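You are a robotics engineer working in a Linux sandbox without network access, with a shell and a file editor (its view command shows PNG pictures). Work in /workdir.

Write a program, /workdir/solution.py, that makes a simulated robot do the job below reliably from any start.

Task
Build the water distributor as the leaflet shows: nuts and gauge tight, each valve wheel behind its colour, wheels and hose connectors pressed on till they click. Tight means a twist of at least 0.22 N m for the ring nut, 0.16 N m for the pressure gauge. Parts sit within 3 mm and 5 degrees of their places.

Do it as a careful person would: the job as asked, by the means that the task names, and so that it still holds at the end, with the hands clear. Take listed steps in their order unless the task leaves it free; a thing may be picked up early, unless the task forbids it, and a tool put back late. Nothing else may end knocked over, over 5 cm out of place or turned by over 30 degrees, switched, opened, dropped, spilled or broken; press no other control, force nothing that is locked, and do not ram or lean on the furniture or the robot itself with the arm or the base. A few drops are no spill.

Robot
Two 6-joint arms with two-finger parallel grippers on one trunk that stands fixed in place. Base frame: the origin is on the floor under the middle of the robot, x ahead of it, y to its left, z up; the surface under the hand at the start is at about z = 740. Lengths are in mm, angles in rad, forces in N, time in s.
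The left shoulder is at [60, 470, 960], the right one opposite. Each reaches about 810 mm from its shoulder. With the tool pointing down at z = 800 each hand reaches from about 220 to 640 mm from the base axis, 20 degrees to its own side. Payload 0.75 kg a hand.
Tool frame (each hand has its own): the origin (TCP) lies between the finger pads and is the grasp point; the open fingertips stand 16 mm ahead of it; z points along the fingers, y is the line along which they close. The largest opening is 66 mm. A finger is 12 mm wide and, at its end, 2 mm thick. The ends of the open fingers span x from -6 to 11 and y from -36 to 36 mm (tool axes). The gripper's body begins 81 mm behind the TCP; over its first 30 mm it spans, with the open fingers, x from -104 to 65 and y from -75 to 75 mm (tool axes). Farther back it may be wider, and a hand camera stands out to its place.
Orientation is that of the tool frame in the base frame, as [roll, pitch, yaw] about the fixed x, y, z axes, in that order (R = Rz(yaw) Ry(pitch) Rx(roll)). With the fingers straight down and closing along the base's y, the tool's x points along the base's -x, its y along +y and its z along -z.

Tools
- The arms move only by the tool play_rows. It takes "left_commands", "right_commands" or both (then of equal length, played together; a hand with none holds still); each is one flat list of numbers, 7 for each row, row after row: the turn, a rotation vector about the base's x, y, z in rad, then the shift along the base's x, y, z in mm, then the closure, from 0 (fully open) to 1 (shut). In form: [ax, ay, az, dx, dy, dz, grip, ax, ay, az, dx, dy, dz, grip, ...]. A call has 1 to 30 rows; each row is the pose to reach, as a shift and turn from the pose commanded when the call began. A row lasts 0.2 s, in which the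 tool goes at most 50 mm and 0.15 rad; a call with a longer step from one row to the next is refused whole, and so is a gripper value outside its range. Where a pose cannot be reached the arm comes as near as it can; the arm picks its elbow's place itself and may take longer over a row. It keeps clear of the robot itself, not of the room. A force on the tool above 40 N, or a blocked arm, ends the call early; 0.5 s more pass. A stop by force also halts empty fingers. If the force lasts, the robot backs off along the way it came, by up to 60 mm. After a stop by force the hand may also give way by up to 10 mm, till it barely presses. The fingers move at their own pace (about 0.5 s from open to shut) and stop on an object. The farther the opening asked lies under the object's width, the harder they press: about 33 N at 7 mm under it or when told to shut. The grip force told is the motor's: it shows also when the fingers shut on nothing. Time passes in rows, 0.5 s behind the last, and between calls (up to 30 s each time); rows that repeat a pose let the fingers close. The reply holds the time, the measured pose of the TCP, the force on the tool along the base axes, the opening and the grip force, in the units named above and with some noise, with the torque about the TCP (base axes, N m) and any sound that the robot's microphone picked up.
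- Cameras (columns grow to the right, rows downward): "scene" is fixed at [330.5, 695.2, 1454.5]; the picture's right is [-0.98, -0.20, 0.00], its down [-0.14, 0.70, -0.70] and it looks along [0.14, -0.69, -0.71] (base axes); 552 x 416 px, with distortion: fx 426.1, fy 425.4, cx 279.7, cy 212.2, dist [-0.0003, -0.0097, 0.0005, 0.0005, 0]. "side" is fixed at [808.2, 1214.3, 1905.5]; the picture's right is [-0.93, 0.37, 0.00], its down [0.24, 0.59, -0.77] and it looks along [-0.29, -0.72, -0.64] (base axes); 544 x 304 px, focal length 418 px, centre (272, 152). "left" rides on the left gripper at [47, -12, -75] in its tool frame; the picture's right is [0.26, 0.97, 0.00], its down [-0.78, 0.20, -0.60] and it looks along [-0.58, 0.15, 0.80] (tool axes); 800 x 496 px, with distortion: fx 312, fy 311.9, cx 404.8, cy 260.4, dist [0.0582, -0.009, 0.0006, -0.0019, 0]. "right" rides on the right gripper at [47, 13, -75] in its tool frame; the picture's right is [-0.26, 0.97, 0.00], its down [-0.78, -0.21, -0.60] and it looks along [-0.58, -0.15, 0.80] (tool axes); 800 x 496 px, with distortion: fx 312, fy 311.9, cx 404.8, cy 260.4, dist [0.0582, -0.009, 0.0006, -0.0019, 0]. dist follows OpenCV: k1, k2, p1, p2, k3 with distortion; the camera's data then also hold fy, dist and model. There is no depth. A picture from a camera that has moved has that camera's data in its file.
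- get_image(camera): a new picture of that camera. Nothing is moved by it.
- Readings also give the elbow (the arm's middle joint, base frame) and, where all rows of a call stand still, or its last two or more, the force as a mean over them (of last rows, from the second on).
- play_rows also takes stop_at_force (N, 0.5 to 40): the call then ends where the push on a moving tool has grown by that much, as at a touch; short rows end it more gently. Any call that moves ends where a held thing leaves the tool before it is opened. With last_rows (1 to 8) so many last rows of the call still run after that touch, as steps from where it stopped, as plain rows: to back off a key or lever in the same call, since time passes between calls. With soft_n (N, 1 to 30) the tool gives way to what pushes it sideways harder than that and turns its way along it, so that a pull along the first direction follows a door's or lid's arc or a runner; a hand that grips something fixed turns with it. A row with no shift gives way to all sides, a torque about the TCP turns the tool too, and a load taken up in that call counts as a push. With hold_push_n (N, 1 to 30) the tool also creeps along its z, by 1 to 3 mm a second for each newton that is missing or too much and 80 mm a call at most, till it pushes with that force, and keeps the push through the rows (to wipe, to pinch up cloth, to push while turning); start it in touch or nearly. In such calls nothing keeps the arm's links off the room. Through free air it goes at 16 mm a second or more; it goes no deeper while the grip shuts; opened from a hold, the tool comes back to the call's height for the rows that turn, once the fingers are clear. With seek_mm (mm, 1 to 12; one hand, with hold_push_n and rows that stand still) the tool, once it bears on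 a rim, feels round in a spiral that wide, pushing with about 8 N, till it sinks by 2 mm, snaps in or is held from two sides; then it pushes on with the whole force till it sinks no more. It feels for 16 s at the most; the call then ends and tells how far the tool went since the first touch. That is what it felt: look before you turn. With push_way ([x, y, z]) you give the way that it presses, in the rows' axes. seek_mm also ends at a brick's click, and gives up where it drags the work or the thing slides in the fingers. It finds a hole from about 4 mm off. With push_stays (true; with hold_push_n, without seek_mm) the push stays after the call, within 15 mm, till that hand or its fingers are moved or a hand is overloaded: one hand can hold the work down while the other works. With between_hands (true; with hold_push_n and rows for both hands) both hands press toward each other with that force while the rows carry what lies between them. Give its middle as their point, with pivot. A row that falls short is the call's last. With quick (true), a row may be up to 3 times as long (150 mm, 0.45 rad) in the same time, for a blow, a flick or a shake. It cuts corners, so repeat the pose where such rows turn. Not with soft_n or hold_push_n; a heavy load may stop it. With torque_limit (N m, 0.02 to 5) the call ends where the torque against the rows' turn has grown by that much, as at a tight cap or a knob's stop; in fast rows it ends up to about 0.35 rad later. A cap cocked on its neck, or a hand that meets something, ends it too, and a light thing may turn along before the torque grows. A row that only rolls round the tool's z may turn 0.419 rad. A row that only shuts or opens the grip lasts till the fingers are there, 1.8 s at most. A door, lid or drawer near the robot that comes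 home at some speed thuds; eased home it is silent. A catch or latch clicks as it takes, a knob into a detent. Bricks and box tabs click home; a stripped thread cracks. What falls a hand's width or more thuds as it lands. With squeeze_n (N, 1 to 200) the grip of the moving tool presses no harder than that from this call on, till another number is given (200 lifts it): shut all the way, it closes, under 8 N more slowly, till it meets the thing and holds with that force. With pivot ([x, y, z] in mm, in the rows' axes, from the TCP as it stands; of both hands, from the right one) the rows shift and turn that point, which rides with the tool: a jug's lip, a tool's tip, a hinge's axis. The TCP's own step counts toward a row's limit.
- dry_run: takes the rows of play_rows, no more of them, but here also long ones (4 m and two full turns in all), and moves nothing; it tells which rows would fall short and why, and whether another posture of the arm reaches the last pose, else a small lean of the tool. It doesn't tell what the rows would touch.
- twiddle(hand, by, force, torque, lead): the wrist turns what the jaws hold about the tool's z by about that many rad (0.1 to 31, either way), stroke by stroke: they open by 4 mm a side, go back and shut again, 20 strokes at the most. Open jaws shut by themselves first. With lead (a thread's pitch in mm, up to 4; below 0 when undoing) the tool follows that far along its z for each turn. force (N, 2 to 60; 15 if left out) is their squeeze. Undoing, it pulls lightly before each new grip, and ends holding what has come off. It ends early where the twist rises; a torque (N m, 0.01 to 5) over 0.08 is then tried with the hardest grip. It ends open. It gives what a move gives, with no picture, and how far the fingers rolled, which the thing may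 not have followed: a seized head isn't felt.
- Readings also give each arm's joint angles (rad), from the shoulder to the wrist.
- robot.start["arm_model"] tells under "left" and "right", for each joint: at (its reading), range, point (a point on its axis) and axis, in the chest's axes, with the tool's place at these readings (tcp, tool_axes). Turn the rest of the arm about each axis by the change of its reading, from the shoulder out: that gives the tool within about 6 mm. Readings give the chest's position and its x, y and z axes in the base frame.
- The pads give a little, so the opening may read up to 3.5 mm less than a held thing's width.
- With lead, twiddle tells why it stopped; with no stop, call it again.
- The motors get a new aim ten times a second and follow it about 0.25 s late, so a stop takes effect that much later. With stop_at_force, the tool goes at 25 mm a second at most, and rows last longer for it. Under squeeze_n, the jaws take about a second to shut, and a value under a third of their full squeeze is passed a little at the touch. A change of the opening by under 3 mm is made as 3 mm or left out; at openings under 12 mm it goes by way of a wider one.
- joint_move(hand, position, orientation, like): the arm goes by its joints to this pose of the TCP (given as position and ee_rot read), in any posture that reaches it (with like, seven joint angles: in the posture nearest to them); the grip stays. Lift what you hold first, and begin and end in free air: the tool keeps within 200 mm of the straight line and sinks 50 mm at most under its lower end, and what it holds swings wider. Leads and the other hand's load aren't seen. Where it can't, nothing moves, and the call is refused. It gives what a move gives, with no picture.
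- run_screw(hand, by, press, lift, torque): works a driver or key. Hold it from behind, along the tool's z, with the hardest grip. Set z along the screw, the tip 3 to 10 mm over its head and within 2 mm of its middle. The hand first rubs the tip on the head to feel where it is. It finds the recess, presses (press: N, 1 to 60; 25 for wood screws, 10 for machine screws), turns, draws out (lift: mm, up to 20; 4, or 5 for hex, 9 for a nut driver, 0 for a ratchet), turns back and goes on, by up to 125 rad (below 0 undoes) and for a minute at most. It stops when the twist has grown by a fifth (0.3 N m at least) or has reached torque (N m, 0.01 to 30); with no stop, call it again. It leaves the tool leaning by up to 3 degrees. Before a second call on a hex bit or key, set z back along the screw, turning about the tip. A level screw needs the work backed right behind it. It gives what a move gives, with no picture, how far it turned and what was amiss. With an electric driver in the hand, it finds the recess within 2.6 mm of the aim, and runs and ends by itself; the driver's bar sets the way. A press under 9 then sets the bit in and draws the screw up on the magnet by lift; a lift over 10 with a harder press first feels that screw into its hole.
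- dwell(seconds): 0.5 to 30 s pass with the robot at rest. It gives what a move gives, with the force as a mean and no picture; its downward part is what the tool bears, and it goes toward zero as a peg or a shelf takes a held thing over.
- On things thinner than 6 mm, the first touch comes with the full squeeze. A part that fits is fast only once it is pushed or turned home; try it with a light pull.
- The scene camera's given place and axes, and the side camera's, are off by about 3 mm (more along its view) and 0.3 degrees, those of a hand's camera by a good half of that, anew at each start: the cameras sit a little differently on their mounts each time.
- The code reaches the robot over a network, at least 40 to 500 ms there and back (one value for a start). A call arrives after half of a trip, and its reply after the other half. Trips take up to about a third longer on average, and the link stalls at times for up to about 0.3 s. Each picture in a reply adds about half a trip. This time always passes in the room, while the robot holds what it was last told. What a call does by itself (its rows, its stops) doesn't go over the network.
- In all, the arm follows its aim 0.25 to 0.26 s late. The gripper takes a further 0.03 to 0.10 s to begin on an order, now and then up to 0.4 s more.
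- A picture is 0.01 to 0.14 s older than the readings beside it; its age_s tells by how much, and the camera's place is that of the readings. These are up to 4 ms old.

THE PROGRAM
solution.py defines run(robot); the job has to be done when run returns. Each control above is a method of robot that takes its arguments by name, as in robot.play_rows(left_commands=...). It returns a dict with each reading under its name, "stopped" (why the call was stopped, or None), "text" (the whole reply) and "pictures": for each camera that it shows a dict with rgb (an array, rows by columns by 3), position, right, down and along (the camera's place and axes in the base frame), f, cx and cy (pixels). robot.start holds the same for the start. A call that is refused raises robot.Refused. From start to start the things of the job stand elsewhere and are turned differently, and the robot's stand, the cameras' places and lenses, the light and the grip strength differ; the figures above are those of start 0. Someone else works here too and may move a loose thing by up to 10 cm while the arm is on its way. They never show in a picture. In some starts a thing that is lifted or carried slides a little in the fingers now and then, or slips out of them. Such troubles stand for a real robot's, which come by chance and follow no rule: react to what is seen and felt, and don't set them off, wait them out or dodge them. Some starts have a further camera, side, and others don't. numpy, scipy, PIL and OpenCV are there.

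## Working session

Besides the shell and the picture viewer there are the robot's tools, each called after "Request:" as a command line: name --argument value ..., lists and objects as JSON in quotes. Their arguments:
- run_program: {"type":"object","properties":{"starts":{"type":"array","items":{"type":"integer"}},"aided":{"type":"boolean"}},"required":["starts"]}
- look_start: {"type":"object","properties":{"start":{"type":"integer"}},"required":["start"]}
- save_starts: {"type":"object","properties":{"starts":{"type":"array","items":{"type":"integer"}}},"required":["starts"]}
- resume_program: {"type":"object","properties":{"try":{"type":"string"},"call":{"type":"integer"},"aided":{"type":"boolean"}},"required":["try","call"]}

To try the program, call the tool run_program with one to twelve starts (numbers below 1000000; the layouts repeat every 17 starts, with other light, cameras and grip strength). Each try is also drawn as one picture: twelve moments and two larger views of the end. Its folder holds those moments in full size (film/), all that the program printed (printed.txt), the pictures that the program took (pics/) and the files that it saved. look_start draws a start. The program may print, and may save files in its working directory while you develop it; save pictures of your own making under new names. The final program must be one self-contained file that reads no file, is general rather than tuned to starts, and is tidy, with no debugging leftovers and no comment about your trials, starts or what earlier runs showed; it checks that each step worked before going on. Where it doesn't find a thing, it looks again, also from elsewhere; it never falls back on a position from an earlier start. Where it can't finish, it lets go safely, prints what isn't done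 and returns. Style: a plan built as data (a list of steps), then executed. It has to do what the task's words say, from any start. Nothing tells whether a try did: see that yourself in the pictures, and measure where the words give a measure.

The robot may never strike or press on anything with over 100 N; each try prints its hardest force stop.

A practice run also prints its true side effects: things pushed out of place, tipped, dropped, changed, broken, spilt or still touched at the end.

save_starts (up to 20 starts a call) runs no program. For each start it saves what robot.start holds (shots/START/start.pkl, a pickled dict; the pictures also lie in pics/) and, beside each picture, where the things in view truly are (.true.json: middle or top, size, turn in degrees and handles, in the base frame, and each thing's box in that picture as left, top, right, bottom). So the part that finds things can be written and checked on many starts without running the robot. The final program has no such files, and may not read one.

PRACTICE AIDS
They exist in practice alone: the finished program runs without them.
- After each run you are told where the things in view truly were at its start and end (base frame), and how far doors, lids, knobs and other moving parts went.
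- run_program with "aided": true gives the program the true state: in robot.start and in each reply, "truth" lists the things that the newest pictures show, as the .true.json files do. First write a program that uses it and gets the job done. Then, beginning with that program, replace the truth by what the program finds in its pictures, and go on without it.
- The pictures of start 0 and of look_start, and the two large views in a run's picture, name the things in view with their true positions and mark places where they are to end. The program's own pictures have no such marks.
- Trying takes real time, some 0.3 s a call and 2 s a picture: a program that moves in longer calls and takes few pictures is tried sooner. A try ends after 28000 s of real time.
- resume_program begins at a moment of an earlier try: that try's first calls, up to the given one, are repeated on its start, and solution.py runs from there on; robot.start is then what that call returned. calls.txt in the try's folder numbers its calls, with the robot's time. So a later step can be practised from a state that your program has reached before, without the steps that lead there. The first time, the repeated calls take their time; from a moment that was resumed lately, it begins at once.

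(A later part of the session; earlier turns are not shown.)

View /workdir/tmp/sc0.png

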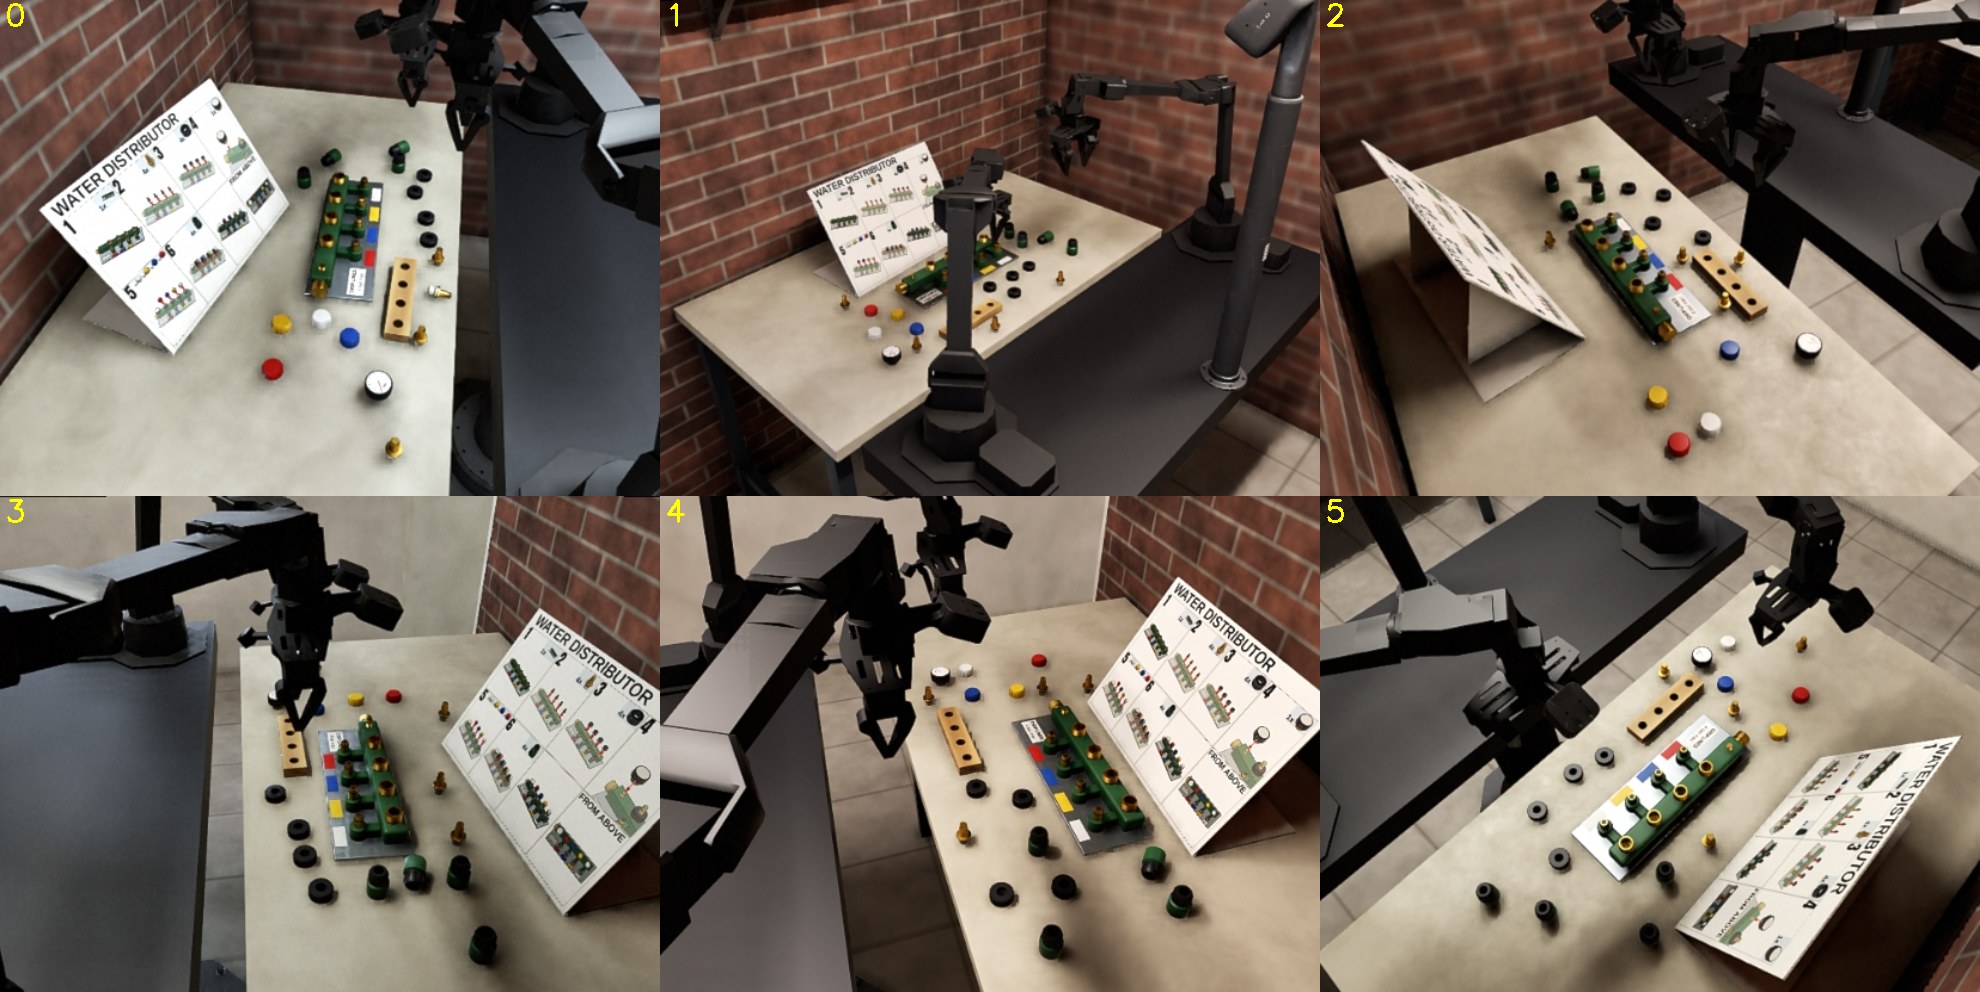

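View /workdir/tmp/sc1.png

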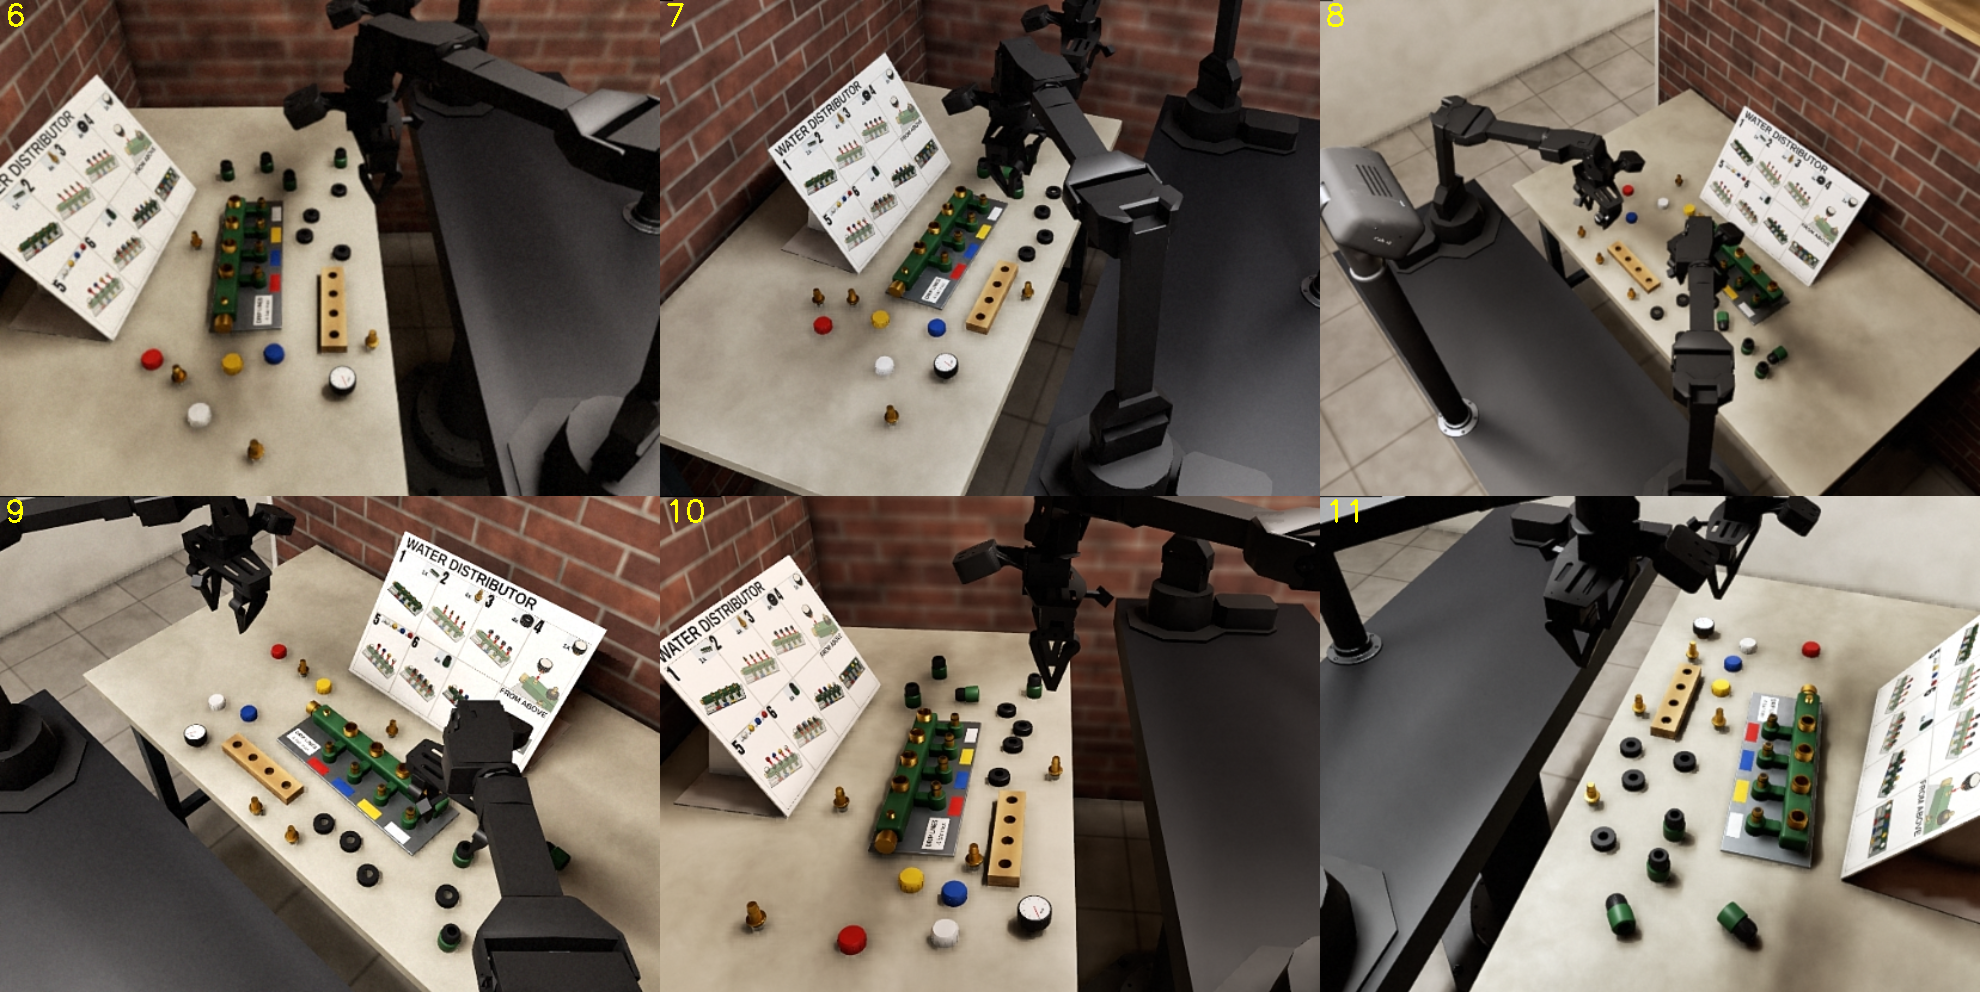

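View /workdir/tmp/sc2.png

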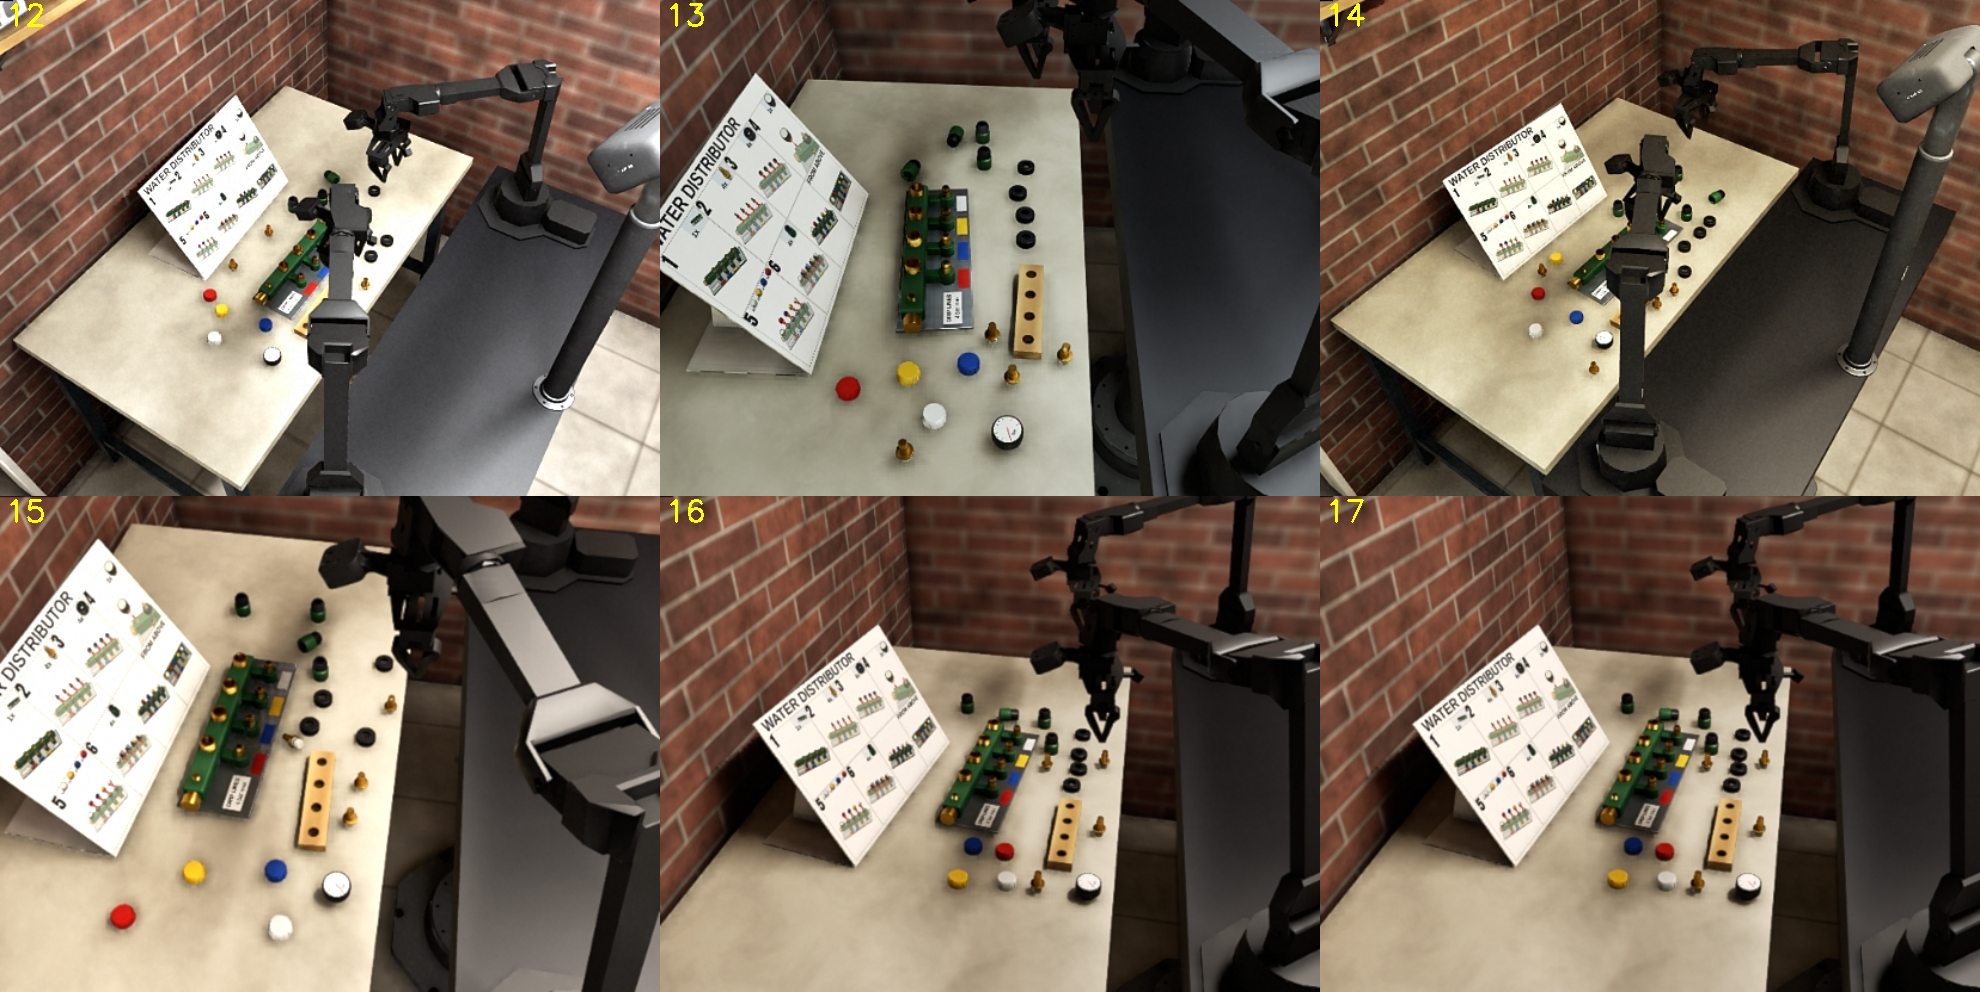

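```bash
cd /workdir; python3 -c "
import json,glob,pickle,collections
rng=collections.defaultdict(list)
for s in range(17):
    seen={}
    for f in sorted(glob.glob(f'shots/{s}/pics/*.true.json')):
        for t in json.load(open(f))['things']:
            seen[(t['name'],tuple(t['centre']))]=t
    print(s,len(seen),[(t['name'],t['centre'][:2],t['yaw'],t['tilt']) for t in seen.values() if t['tilt']>3])
    for t in seen.values(): rng[t['name']].append(t['centre'])
import numpy as np
for k,v in rng.items(): print(k,np.min(v,0),np.max(v,0))
"
```

```text
0 16 [('valve insert', [261.0, 66.0], 99.0, 104), ('hose connector', [383.0, -371.0], 41.0, 95)]
1 16 []
2 16 [('hose connector', [433.0, -231.0], -28.0, 95)]
3 16 []
4 16 []
5 16 []
6 16 []
7 16 [('hose connector', [467.0, -256.0], -162.0, 95)]
8 16 [('hose connector', [442.0, -151.0], -128.0, 95)]
9 16 []
10 16 [('hose connector', [483.0, -262.0], 2.0, 95)]
11 16 [('hose connector', [366.0, -294.0], 126.0, 95)]
12 16 []
13 16 []
14 16 [('hose connector', [362.0, -375.0], -101.0, 95)]
15 16 [('valve insert', [463.0, -2.0], 64.0, 104), ('hose connector', [475.0, -246.0], -126.0, 95)]
16 16 []
water distributor [432. -78. 767.] [601. 103. 767.]
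valve insert [ 261. -149.  750.] [734. 484. 761.]
ring nut [ 283. -408.  747.] [489.  98. 747.]
pressure gauge [298. 213. 755.] [440. 440. 755.]
red valve wheel [473. 141. 749.] [675. 450. 749.]
blue valve wheel [373. 141. 749.] [532. 365. 749.]
yellow valve wheel [389.  77. 749.] [622. 362. 749.]
white valve wheel [309. 164. 749.] [578. 460. 749.]
hose connector [ 348. -375.  756.] [590. -61. 762.]
```

```bash
cd /workdir; python3 -c "
import cv2,numpy as np
ims=[]
for s in [1,4,8,9,15,16]:
    im=cv2.imread(f'shots/{s}/pics/000_left.png'); cv2.putText(im,str(s),(5,25),0,1,(0,255,255),2); ims.append(im)
cv2.imwrite(f'tmp/a.png',np.vstack([np.hstack(ims[:2]),np.hstack(ims[2:4]),np.hstack(ims[4:])]))
"
```

```text
(no output)
```

View /workdir/tmp/a.png

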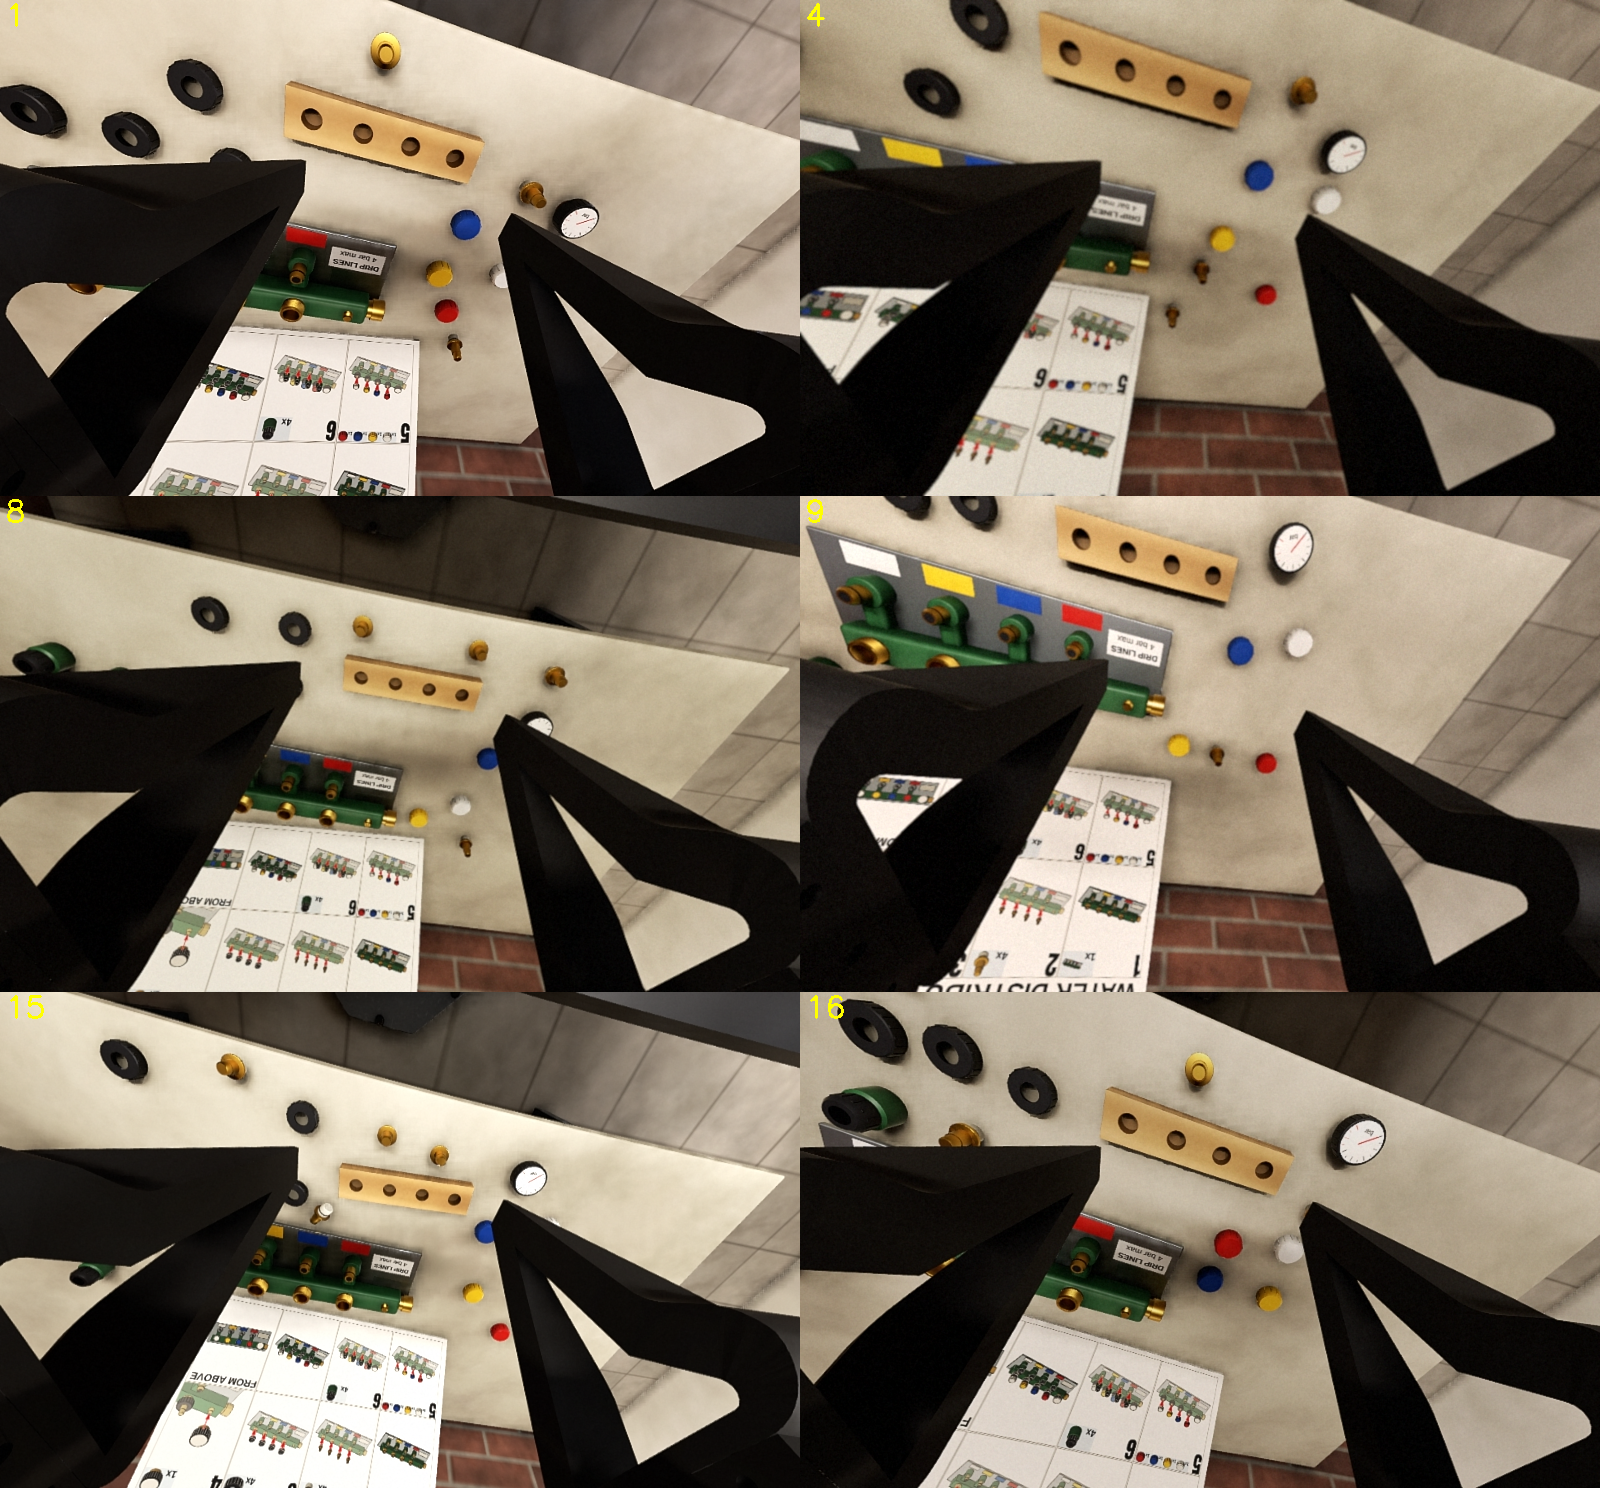

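```bash
cd /workdir; cat > solution.py <<'EOF'
import numpy as np, os, sys, time, pickle
from scipy.spatial.transform import Rotation as Rot
DOWN=np.diag([-1.,1,-1])
def run(robot):
    print(os.getcwd(), os.listdir('.'), sys.path, os.path.exists('/workdir/shots'))
    st={'r':robot.start}
    def pose(h):
        r=st['r']; return np.array(r[h+'_position']), Rot.from_euler('xyz',r[h+'_ee_rot']).as_matrix()
    def goto(h,p,R,g=0):
        p0,R0=pose(h); d=np.array(p)-p0; w=Rot.from_matrix(R@R0.T).as_rotvec()
        n=int(max(np.linalg.norm(d)/30,np.linalg.norm(w)/.12))+1
        rows=[]
        for i in range(1,n+1): rows+= list(w*i/n)+list(d*i/n)+[g]
        t=time.time()
        st['r']=robot.play_rows(**{h+'_commands':[float(x) for x in rows]})
        p1,R1=pose(h)
        print('goto',h,p,'err',np.round(p1-p,1),np.round(np.degrees(Rot.from_matrix(R1@R.T).as_rotvec()),2),'t',round(time.time()-t,2),list(st['r']['pictures']))
    def pic(c):
        t=time.time(); r=robot.get_image(camera=c); print('pic',c,round(time.time()-t,2),list(r)); return r
    print(robot.start.get('truth'))
    Rz=lambda a:Rot.from_euler('z',a,degrees=True).as_matrix()
    Ry=lambda a:Rot.from_euler('y',a,degrees=True).as_matrix()
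    goto('right',[330,-350,1000],DOWN)
    print(st['r']['text'])
    goto('left',[480,60,950],DOWN)
    r=pic('left'); print(r['text']); print(r.get('truth'))
    goto('left',[560,20,930],Ry(-25)@DOWN)
    pic('left')
    goto('left',[560,-100,930],Ry(-25)@DOWN)
    pic('left')
    goto('left',[470,0,850],DOWN)
    pic('left')
    goto('left',[480,50,820],DOWN)
    pic('left')
    goto('left',[400,30,850],DOWN)
    goto('left',[275,70,800],DOWN)
    pic('left')
    goto('left',[275,170,810],DOWN)
    pic('left')
    goto('left',[310,280,800],DOWN)
    pic('left')
    goto('left',[310,280,900],DOWN,1)
    pic('left')
    goto('right',[390,-340,820],DOWN)
    pic('right')
    goto('right',[320,-250,800],DOWN)
    pic('right')
    print(st['r']['text'])
EOF
```

```text
(no output)
```

Request:
run_program --starts '[0]' --aided true

```text
start 0: the program ran to its end; ended at 20 s after 24 calls; force stops 0; side effects: none; picture: runs/002_start0/film.png
truly, at the start (base frame, mm): water distributor middle [451.0, -60.0, 767.0], turned -86.0 degrees; valve insert middle [288.0, 175.0, 761.0], turned 114.0 degrees; valve insert middle [309.0, 373.0, 761.0], turned 42.0 degrees; valve insert middle [269.0, -16.0, 761.0], turned -71.0 degrees; valve insert middle [261.0, 66.0, 750.0], turned 99.0 degrees; ring nut middle [289.0, -73.0, 747.0], turned -86.0 degrees; ring nut middle [300.0, -139.0, 747.0], turned -100.0 degrees; ring nut middle [330.0, -222.0, 747.0], turned -74.0 degrees; ring nut middle [314.0, -288.0, 747.0], turned -89.0 degrees; pressure gauge middle [344.0, 281.0, 755.0], turned -106.0 degrees; red valve wheel middle [513.0, 277.0, 749.0], turned -178.0 degrees; blue valve wheel middle [403.0, 194.0, 749.0], turned -94.0 degrees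; yellow valve wheel middle [524.0, 188.0, 749.0], turned -70.0 degrees; white valve wheel middle [458.0, 164.0, 749.0], turned -83.0 degrees; hose connector middle [377.0, -307.0, 762.0], turned -96.0 degrees; hose connector middle [383.0, -371.0, 756.0], turned 41.0 degrees
truly, at the end (base frame, mm): water distributor middle [451.0, -60.0, 767.0], turned -86.0 degrees; valve insert middle [288.0, 175.0, 761.0], turned 114.0 degrees; valve insert middle [309.0, 373.0, 761.0], turned 42.0 degrees; valve insert middle [269.0, -16.0, 761.0], turned -71.0 degrees; valve insert middle [261.0, 66.0, 750.0], turned 99.0 degrees; ring nut middle [289.0, -73.0, 747.0], turned -86.0 degrees; ring nut middle [300.0, -139.0, 747.0], turned -100.0 degrees; ring nut middle [330.0, -222.0, 747.0], turned -74.0 degrees; ring nut middle [314.0, -288.0, 747.0], turned -89.0 degrees; pressure gauge middle [344.0, 281.0, 755.0], turned -106.0 degrees; red valve wheel middle [513.0, 277.0, 749.0], turned -178.0 degrees; blue valve wheel middle [403.0, 194.0, 749.0], turned -94.0 degrees; yellow valve wheel middle [524.0, 188.0, 749.0], turned -70.0 degrees; white valve wheel middle [458.0, 164.0, 749.0], turned -83.0 degrees; hose connector middle [377.0, -307.0, 762.0], turned -96.0 degrees; hose connector middle [383.0, -371.0, 756.0], turned 41.0 degrees
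.0, -307.0, 762.0], 'size': [32.0, 32.0, 45.0], 'yaw': -96.0, 'tilt': 0, 'foot_top_z': [740.0, 785.0]}, {'name': 'hose connector', 'centre': [383.0, -371.0, 756.0], 'size': [32.0, 32.0, 45.0], 'yaw': 41.0, 'tilt': 95, 'foot_top_z': [738.0, 774.0]}]
goto left [560, 20, 930] err [-90.9  41.3  23.9] [-0.24 23.4   0.16] t 0.49 []
pic left 0.67 ['stopped', 'text', 'taken', 'truth', 'pictures']
goto left [560, -100, 930] err [-90.7 161.2  23.6] [-0.24 23.4   0.16] t 0.52 []
pic left 0.87 ['stopped', 'text', 'taken', 'truth', 'pictures']
goto left [470, 0, 850] err [ 1.2 56.2 92.5] [-0.49 -1.89  0.08] t 0.57 []
pic left 0.68 ['stopped', 'text', 'taken', 'truth', 'pictures']
goto left [480, 50, 820] err [-3.7 -1.7  2.3] [ 0.02 -0.69 -0.21] t 0.99 []
pic left 0.74 ['stopped', 'text', 'taken', 'truth', 'pictures']
goto left [400, 30, 850] err [  1.9   3.1 -15.1] [ 0.84  0.97 -0.1 ] t 0.74 []
goto left [275, 70, 800] err [-0.4  0.   7.2] [ 0.09 -0.17  0.09] t 1.06 []
pic left 0.92 ['stopped', 'text', 'taken', 'truth', 'pictures']
goto left [275, 170, 810] err [-1.7 -3.9  5.1] [-0.32 -0.52  0.09] t 0.91 []
pic left 0.69 ['stopped', 'text', 'taken', 'truth', 'pictures']
goto left [310, 280, 800] err [-1.2 -1.   3.1] [-0.61  0.4   0.21] t 1.01 []
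pic left 0.7 ['stopped', 'text', 'taken', 'truth', 'pictures']
goto left [310, 280, 900] err [-3.2  2.4 -5.7] [ 0.21  0.8  -0.49] t 0.87 []
pic left 0.72 ['stopped', 'text', 'taken', 'truth', 'pictures']
goto right [390, -340, 820] err [-4.2 -1.9  5. ] [ 0.44 -0.11  0.03] t 1.28 []
pic right 0.8 ['stopped', 'text', 'taken', 'truth', 'pictures']
goto right [320, -250, 800] err [ 4.3 -2.6  0.4] [-0.21 -0.46  0.21] t 0.87 []
pic right 0.66 ['stopped', 'text', 'taken', 'truth', 'pictures']
clock: 19.9
left_position: [306.7, 282.4, 894.8]
left_ee_rot: [3.136, -0.014, 3.133]
left_ft_force: [-1.0, 0.6, -3.8]
left_ft_torque: [-0.06, -0.03, -0.03]
left_width: 0.0
left_gripper_force: 25.5
left_joint angles: [0.648, 0.009, 0.0, 2.143, 0.005, 1.004, 0.634]
left_elbow: [110.1, 433.1, 1259.0]
right_position: [324.3, -252.6, 800.4]
right_ee_rot: [-3.138, 0.008, -3.138]
right_ft_force: [0.4, 0.4, 2.6]
right_ft_torque: [-0.08, 0.0, 0.06]
right_width: 65.9
right_gripper_force: 0.0
right_joint angles: [0.693, 0.304, 0.0, 2.131, -0.014, 0.702, 0.7]
right_elbow: [173.0, -376.0, 1228.0]
right joints allow a turn about the tool's z of: [2.269, -3.665]
chest position: [-0.1, -0.1, 959.9]
chest axes: [[1.0, 0.0, 0.0], [0.0, 1.0, 0.0], [0.0, 0.0, 1.0]]
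```

```bash
cd /workdir; ls runs/002_start0 runs/002_start0/*/ | head -80; cut -c1-600 runs/002_start0/printed.txt | head -40; cut -c1-300 runs/002_start0/calls.txt
```

```text
runs/002_start0:
calls.txt
film
film.png
pics
printed.txt
solution.py

runs/002_start0/film/:
00_0s.png
01_0s.png
02_6s.png
03_6s.png
04_6s.png
05_11s.png
06_11s.png
07_18s.png
08_18s.png
09_18s.png
10_20s.png
11_20s.png

runs/002_start0/pics/:
000_left.json
000_left.png
000_right.json
000_right.png
000_scene.json
000_scene.png
000_side.json
000_side.png
003_left.json
003_left.png
005_left.json
005_left.png
008_left.json
008_left.png
010_left.json
010_left.png
012_left.json
012_left.png
016_left.json
016_left.png
018_left.json
018_left.png
020_left.json
020_left.png
022_left.json
022_left.png
025_right.json
025_right.png
027_right.json
027_right.png
[{'name': 'water distributor', 'centre': [451.0, -60.0, 767.0], 'size': [357.0, 124.0, 54.0], 'yaw': -86.0, 'tilt': 0, 'foot_top_z': [740.0, 794.0]}, {'name': 'valve insert', 'centre': [288.0, 175.0, 761.0], 'size': [24.0, 24.0, 42.0], 'yaw': 114.0, 'tilt': 0, 'foot_top_z': [740.0, 782.0]}, {'name': 'valve insert', 'centre': [309.0, 373.0, 761.0], 'size': [24.0, 24.0, 42.0], 'yaw': 42.0, 'tilt': 0, 'foot_top_z': [740.0, 782.0]}, {'name': 'valve insert', 'centre': [269.0, -16.0, 761.0], 'size': [24.0, 24.0, 42.0], 'yaw': -71.0, 'tilt': 0, 'foot_top_z': [740.0, 782.0]}, {'name': 'valve insert', 
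goto right [330, -350, 1000] err [1.8 2.5 0.6] [ 0.32  0.11 -0.21] t 1.11 []
clock: 1.6
left_position: [282.3, 66.9, 1085.8]
left_ee_rot: [3.122, -0.01, 3.138]
left_ft_force: [2.0, -4.4, 2.2]
left_ft_torque: [0.07, 0.06, -0.01]
left_width: 65.9
left_gripper_force: 0.0
left_joint angles: [1.066, 0.408, 0.0, 0.913, 0.0, 1.841, 1.063]
left_elbow: [143.8, 318.0, 1211.9]
right_position: [331.8, -347.5, 1000.6]
right_ee_rot: [3.136, -0.002, 3.138]
right_ft_force: [4.2, 3.1, 0.6]
right_ft_torque: [-0.01, -0.05, -0.09]
right_width: 65.9
right_gripper_force: 0.0
right_joint angles: [0.421, -0.178, 0.0, 1.969, 0.005, 1.351, 0.421]
right_elbow: [65.0, -468.0, 1266.1]
right joints allow a turn about the tool's z of: [2.618, -3.316]
chest position: [-0.1, -0.1, 959.9]
chest axes: [[1.0, 0.0, 0.0], [0.0, 1.0, 0.0], [0.0, 0.0, 1.0]]
goto left [480, 60, 950] err [-18.    3.2   8.4] [-0.02  0.11 -0.02] t 1.3 []
pic left 0.77 ['stopped', 'text', 'taken', 'truth', 'pictures']
taken
[{'name': 'water distributor', 'centre': [451.0, -60.0, 767.0], 'size': [357.0, 124.0, 54.0], 'yaw': -86.0, 'tilt': 0, 'foot_top_z': [740.0, 794.0]}, {'name': 'valve insert', 'centre': [288.0, 175.0, 761.0], 'size': [24.0, 24.0, 42.0], 'yaw': 114.0, 'tilt': 0, 'foot_top_z': [740.0, 782.0]}, {'name': 'valve insert', 'centre': [309.0, 373.0, 761.0], 'size': [24.0, 24.0, 42.0], 'yaw': 42.0, 'tilt': 0, 'foot_top_z': [740.0, 782.0]}, {'name': 'valve insert', 'centre': [269.0, -16.0, 761.0], 'size': [24.0, 24.0, 42.0], 'yaw': -71.0, 'tilt': 0, 'foot_top_z': [740.0, 782.0]}, {'name': 'valve insert', 
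goto left [560, 20, 930] err [-90.9  41.3  23.9] [-0.24 23.4   0.16] t 0.49 []
pic left 0.67 ['stopped', 'text', 'taken', 'truth', 'pictures']
goto left [560, -100, 930] err [-90.7 161.2  23.6] [-0.24 23.4   0.16] t 0.52 []
pic left 0.87 ['stopped', 'text', 'taken', 'truth', 'pictures']
goto left [470, 0, 850] err [ 1.2 56.2 92.5] [-0.49 -1.89  0.08] t 0.57 []
pic left 0.68 ['stopped', 'text', 'taken', 'truth', 'pictures']
goto left [480, 50, 820] err [-3.7 -1.7  2.3] [ 0.02 -0.69 -0.21] t 0.99 []
pic left 0.74 ['stopped', 'text', 'taken', 'truth', 'pictures']
goto left [400, 30, 850] err [  1.9   3.1 -15.1] [ 0.84  0.97 -0.1 ] t 0.74 []
goto left [275, 70, 800] err [-0.4  0.   7.2] [ 0.09 -0.17  0.09] t 1.06 []
pic left 0.92 ['stopped', 'text', 'taken', 'truth', 'pictures']
goto left [275, 170, 810] err [-1.7 -3.9  5.1] [-0.32 -0.52  0.09] t 0.91 []
pic left 0.69 ['stopped', 'text', 'taken', 'truth', 'pictures']
1 1.6 s play_rows
2 3.8 s play_rows
3 3.9 s get_image
4 4.7 s play_rows
5 4.8 s get_image
6 5.6 s play_rows
7 5.7 s get_image
8 6.6 s play_rows
9 6.7 s get_image
10 8.3 s play_rows
11 8.4 s get_image
12 9.7 s play_rows
13 11.4 s play_rows
14 11.5 s get_image
15 12.9 s play_rows
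16 13.0 s get_image
17 14.7 s play_rows
18 14.8 s get_image
19 16.2 s play_rows
20 16.3 s get_image
21 18.3 s play_rows
22 18.4 s get_image
23 19.9 s play_rows
24 20.0 s get_image
```

View /workdir/runs/002_start0/film.png

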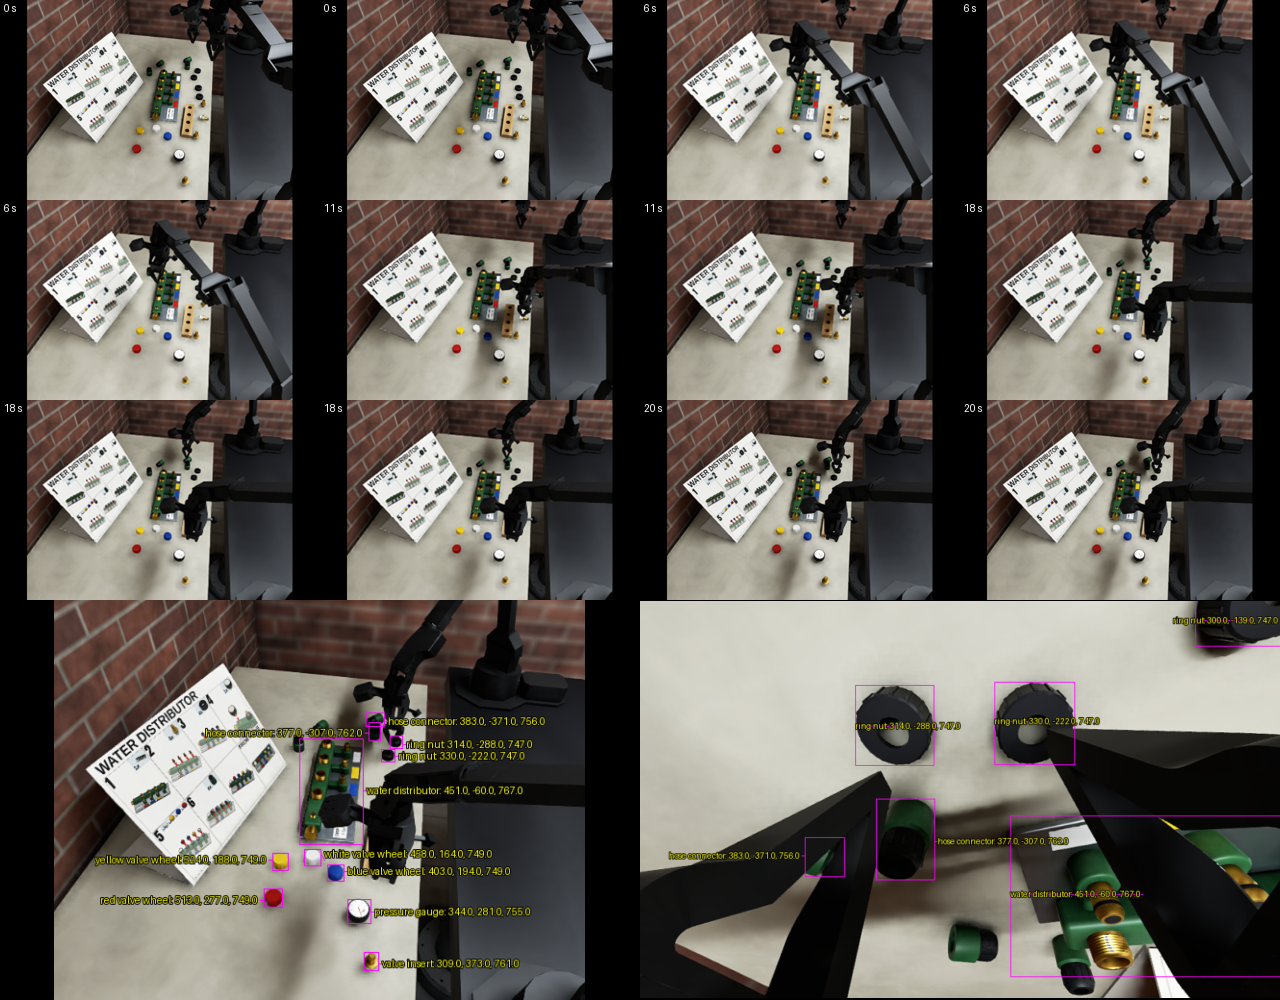

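```bash
cd /workdir; cat > mont.py <<'EOF'
import sys,cv2,numpy as np,os
def montage(files,out,cols=2,scale=1.0,rot=False,crop=None):
    ims=[]
    for f in files:
        im=cv2.imread(f) if isinstance(f,str) else f
        if crop: im=im[crop[1]:crop[3],crop[0]:crop[2]]
        if rot: im=im[::-1,::-1].copy()
        if scale!=1: im=cv2.resize(im,None,fx=scale,fy=scale,interpolation=cv2.INTER_CUBIC if scale>1 else cv2.INTER_AREA)
        im=np.ascontiguousarray(im)
        if isinstance(f,str): cv2.putText(im,os.path.basename(f)[:-4],(3,14),0,.5,(0,255,255),1)
        ims.append(im)
    h=max(i.shape[0] for i in ims); w=max(i.shape[1] for i in ims)
    rows=(len(ims)+cols-1)//cols
    o=np.zeros((rows*h,cols*w,3),np.uint8)
    for k,i in enumerate(ims): o[k//cols*h:k//cols*h+i.shape[0],k%cols*w:k%cols*w+i.shape[1]]=i
    cv2.imwrite(out,o)
if __name__=='__main__':
    import argparse
    a=argparse.ArgumentParser(); a.add_argument('f',nargs='+'); a.add_argument('-o',default='/workdir/tmp/a.png'); a.add_argument('-c',type=int,default=2); a.add_argument('-s',type=float,default=1); a.add_argument('-r',action='store_true'); a.add_argument('-k',type=int,nargs=4)
    a=a.parse_args(); montage(a.f,a.o,a.c,a.s,a.r,a.k)
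EOF
P=runs/002_start0/pics; python3 mont.py $P/010_left.png $P/012_left.png $P/016_left.png $P/020_left.png $P/022_left.png $P/025_right.png -r
python3 -c "
import pickle
for s in range(17):
    d=pickle.load(open(f'shots/{s}/start.pkl','rb')); print(s,d['arm_model']['left']['point'][1],d['arm_model']['right']['point'][1],d['chest position'],d['pictures']['left']['cx'],d['pictures']['left']['cy'],d['pictures']['left']['dist'])
"
```

```text
0 [60.0, 470.0, 0.0] [60.0, -470.0, 0.0] [-0.1, -0.1, 959.9] 404.8 260.4 [ 0.0582 -0.009   0.0006 -0.0019  0.    ]
1 [60.0, 470.0, 0.0] [60.0, -470.0, 0.0] [-0.1, 0.1, 960.1] 404.8 260.4 [ 0.0582 -0.009   0.0006 -0.0019  0.    ]
2 [60.0, 470.0, 0.0] [60.0, -470.0, 0.0] [0.1, 0.0, 960.2] 404.8 260.4 [ 0.0582 -0.009   0.0006 -0.0019  0.    ]
3 [60.0, 470.0, 0.0] [60.0, -470.0, 0.0] [0.0, -0.2, 960.0] 404.8 260.4 [ 0.0582 -0.009   0.0006 -0.0019  0.    ]
4 [60.0, 470.0, 0.0] [60.0, -470.0, 0.0] [0.1, 0.0, 960.0] 404.8 260.4 [ 0.0582 -0.009   0.0006 -0.0019  0.    ]
5 [60.0, 470.0, 0.0] [60.0, -470.0, 0.0] [0.0, 0.1, 959.8] 404.8 260.4 [ 0.0582 -0.009   0.0006 -0.0019  0.    ]
6 [60.0, 470.0, 0.0] [60.0, -470.0, 0.0] [0.0, -0.2, 959.9] 404.8 260.4 [ 0.0582 -0.009   0.0006 -0.0019  0.    ]
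7 [60.0, 470.0, 0.0] [60.0, -470.0, 0.0] [0.3, -0.0, 960.0] 404.8 260.4 [ 0.0582 -0.009   0.0006 -0.0019  0.    ]
8 [60.0, 470.0, 0.0] [60.0, -470.0, 0.0] [0.2, -0.1, 960.1] 404.8 260.4 [ 0.0582 -0.009   0.0006 -0.0019  0.    ]
9 [60.0, 470.0, 0.0] [60.0, -470.0, 0.0] [0.1, 0.1, 960.0] 404.8 260.4 [ 0.0582 -0.009   0.0006 -0.0019  0.    ]
10 [60.0, 470.0, 0.0] [60.0, -470.0, 0.0] [0.1, 0.0, 960.0] 404.8 260.4 [ 0.0582 -0.009   0.0006 -0.0019  0.    ]
11 [60.0, 470.0, 0.0] [60.0, -470.0, 0.0] [0.1, -0.2, 959.9] 404.8 260.4 [ 0.0582 -0.009   0.0006 -0.0019  0.    ]
12 [60.0, 470.0, 0.0] [60.0, -470.0, 0.0] [0.1, -0.2, 960.0] 404.8 260.4 [ 0.0582 -0.009   0.0006 -0.0019  0.    ]
13 [60.0, 470.0, 0.0] [60.0, -470.0, 0.0] [0.0, 0.2, 960.0] 404.8 260.4 [ 0.0582 -0.009   0.0006 -0.0019  0.    ]
14 [60.0, 470.0, 0.0] [60.0, -470.0, 0.0] [-0.1, 0.0, 960.1] 404.8 260.4 [ 0.0582 -0.009   0.0006 -0.0019  0.    ]
15 [60.0, 470.0, 0.0] [60.0, -470.0, 0.0] [0.2, 0.1, 959.9] 404.8 260.4 [ 0.0582 -0.009   0.0006 -0.0019  0.    ]
16 [60.0, 470.0, 0.0] [60.0, -470.0, 0.0] [-0.0, -0.0, 960.0] 404.8 260.4 [ 0.0582 -0.009   0.0006 -0.0019  0.    ]
```

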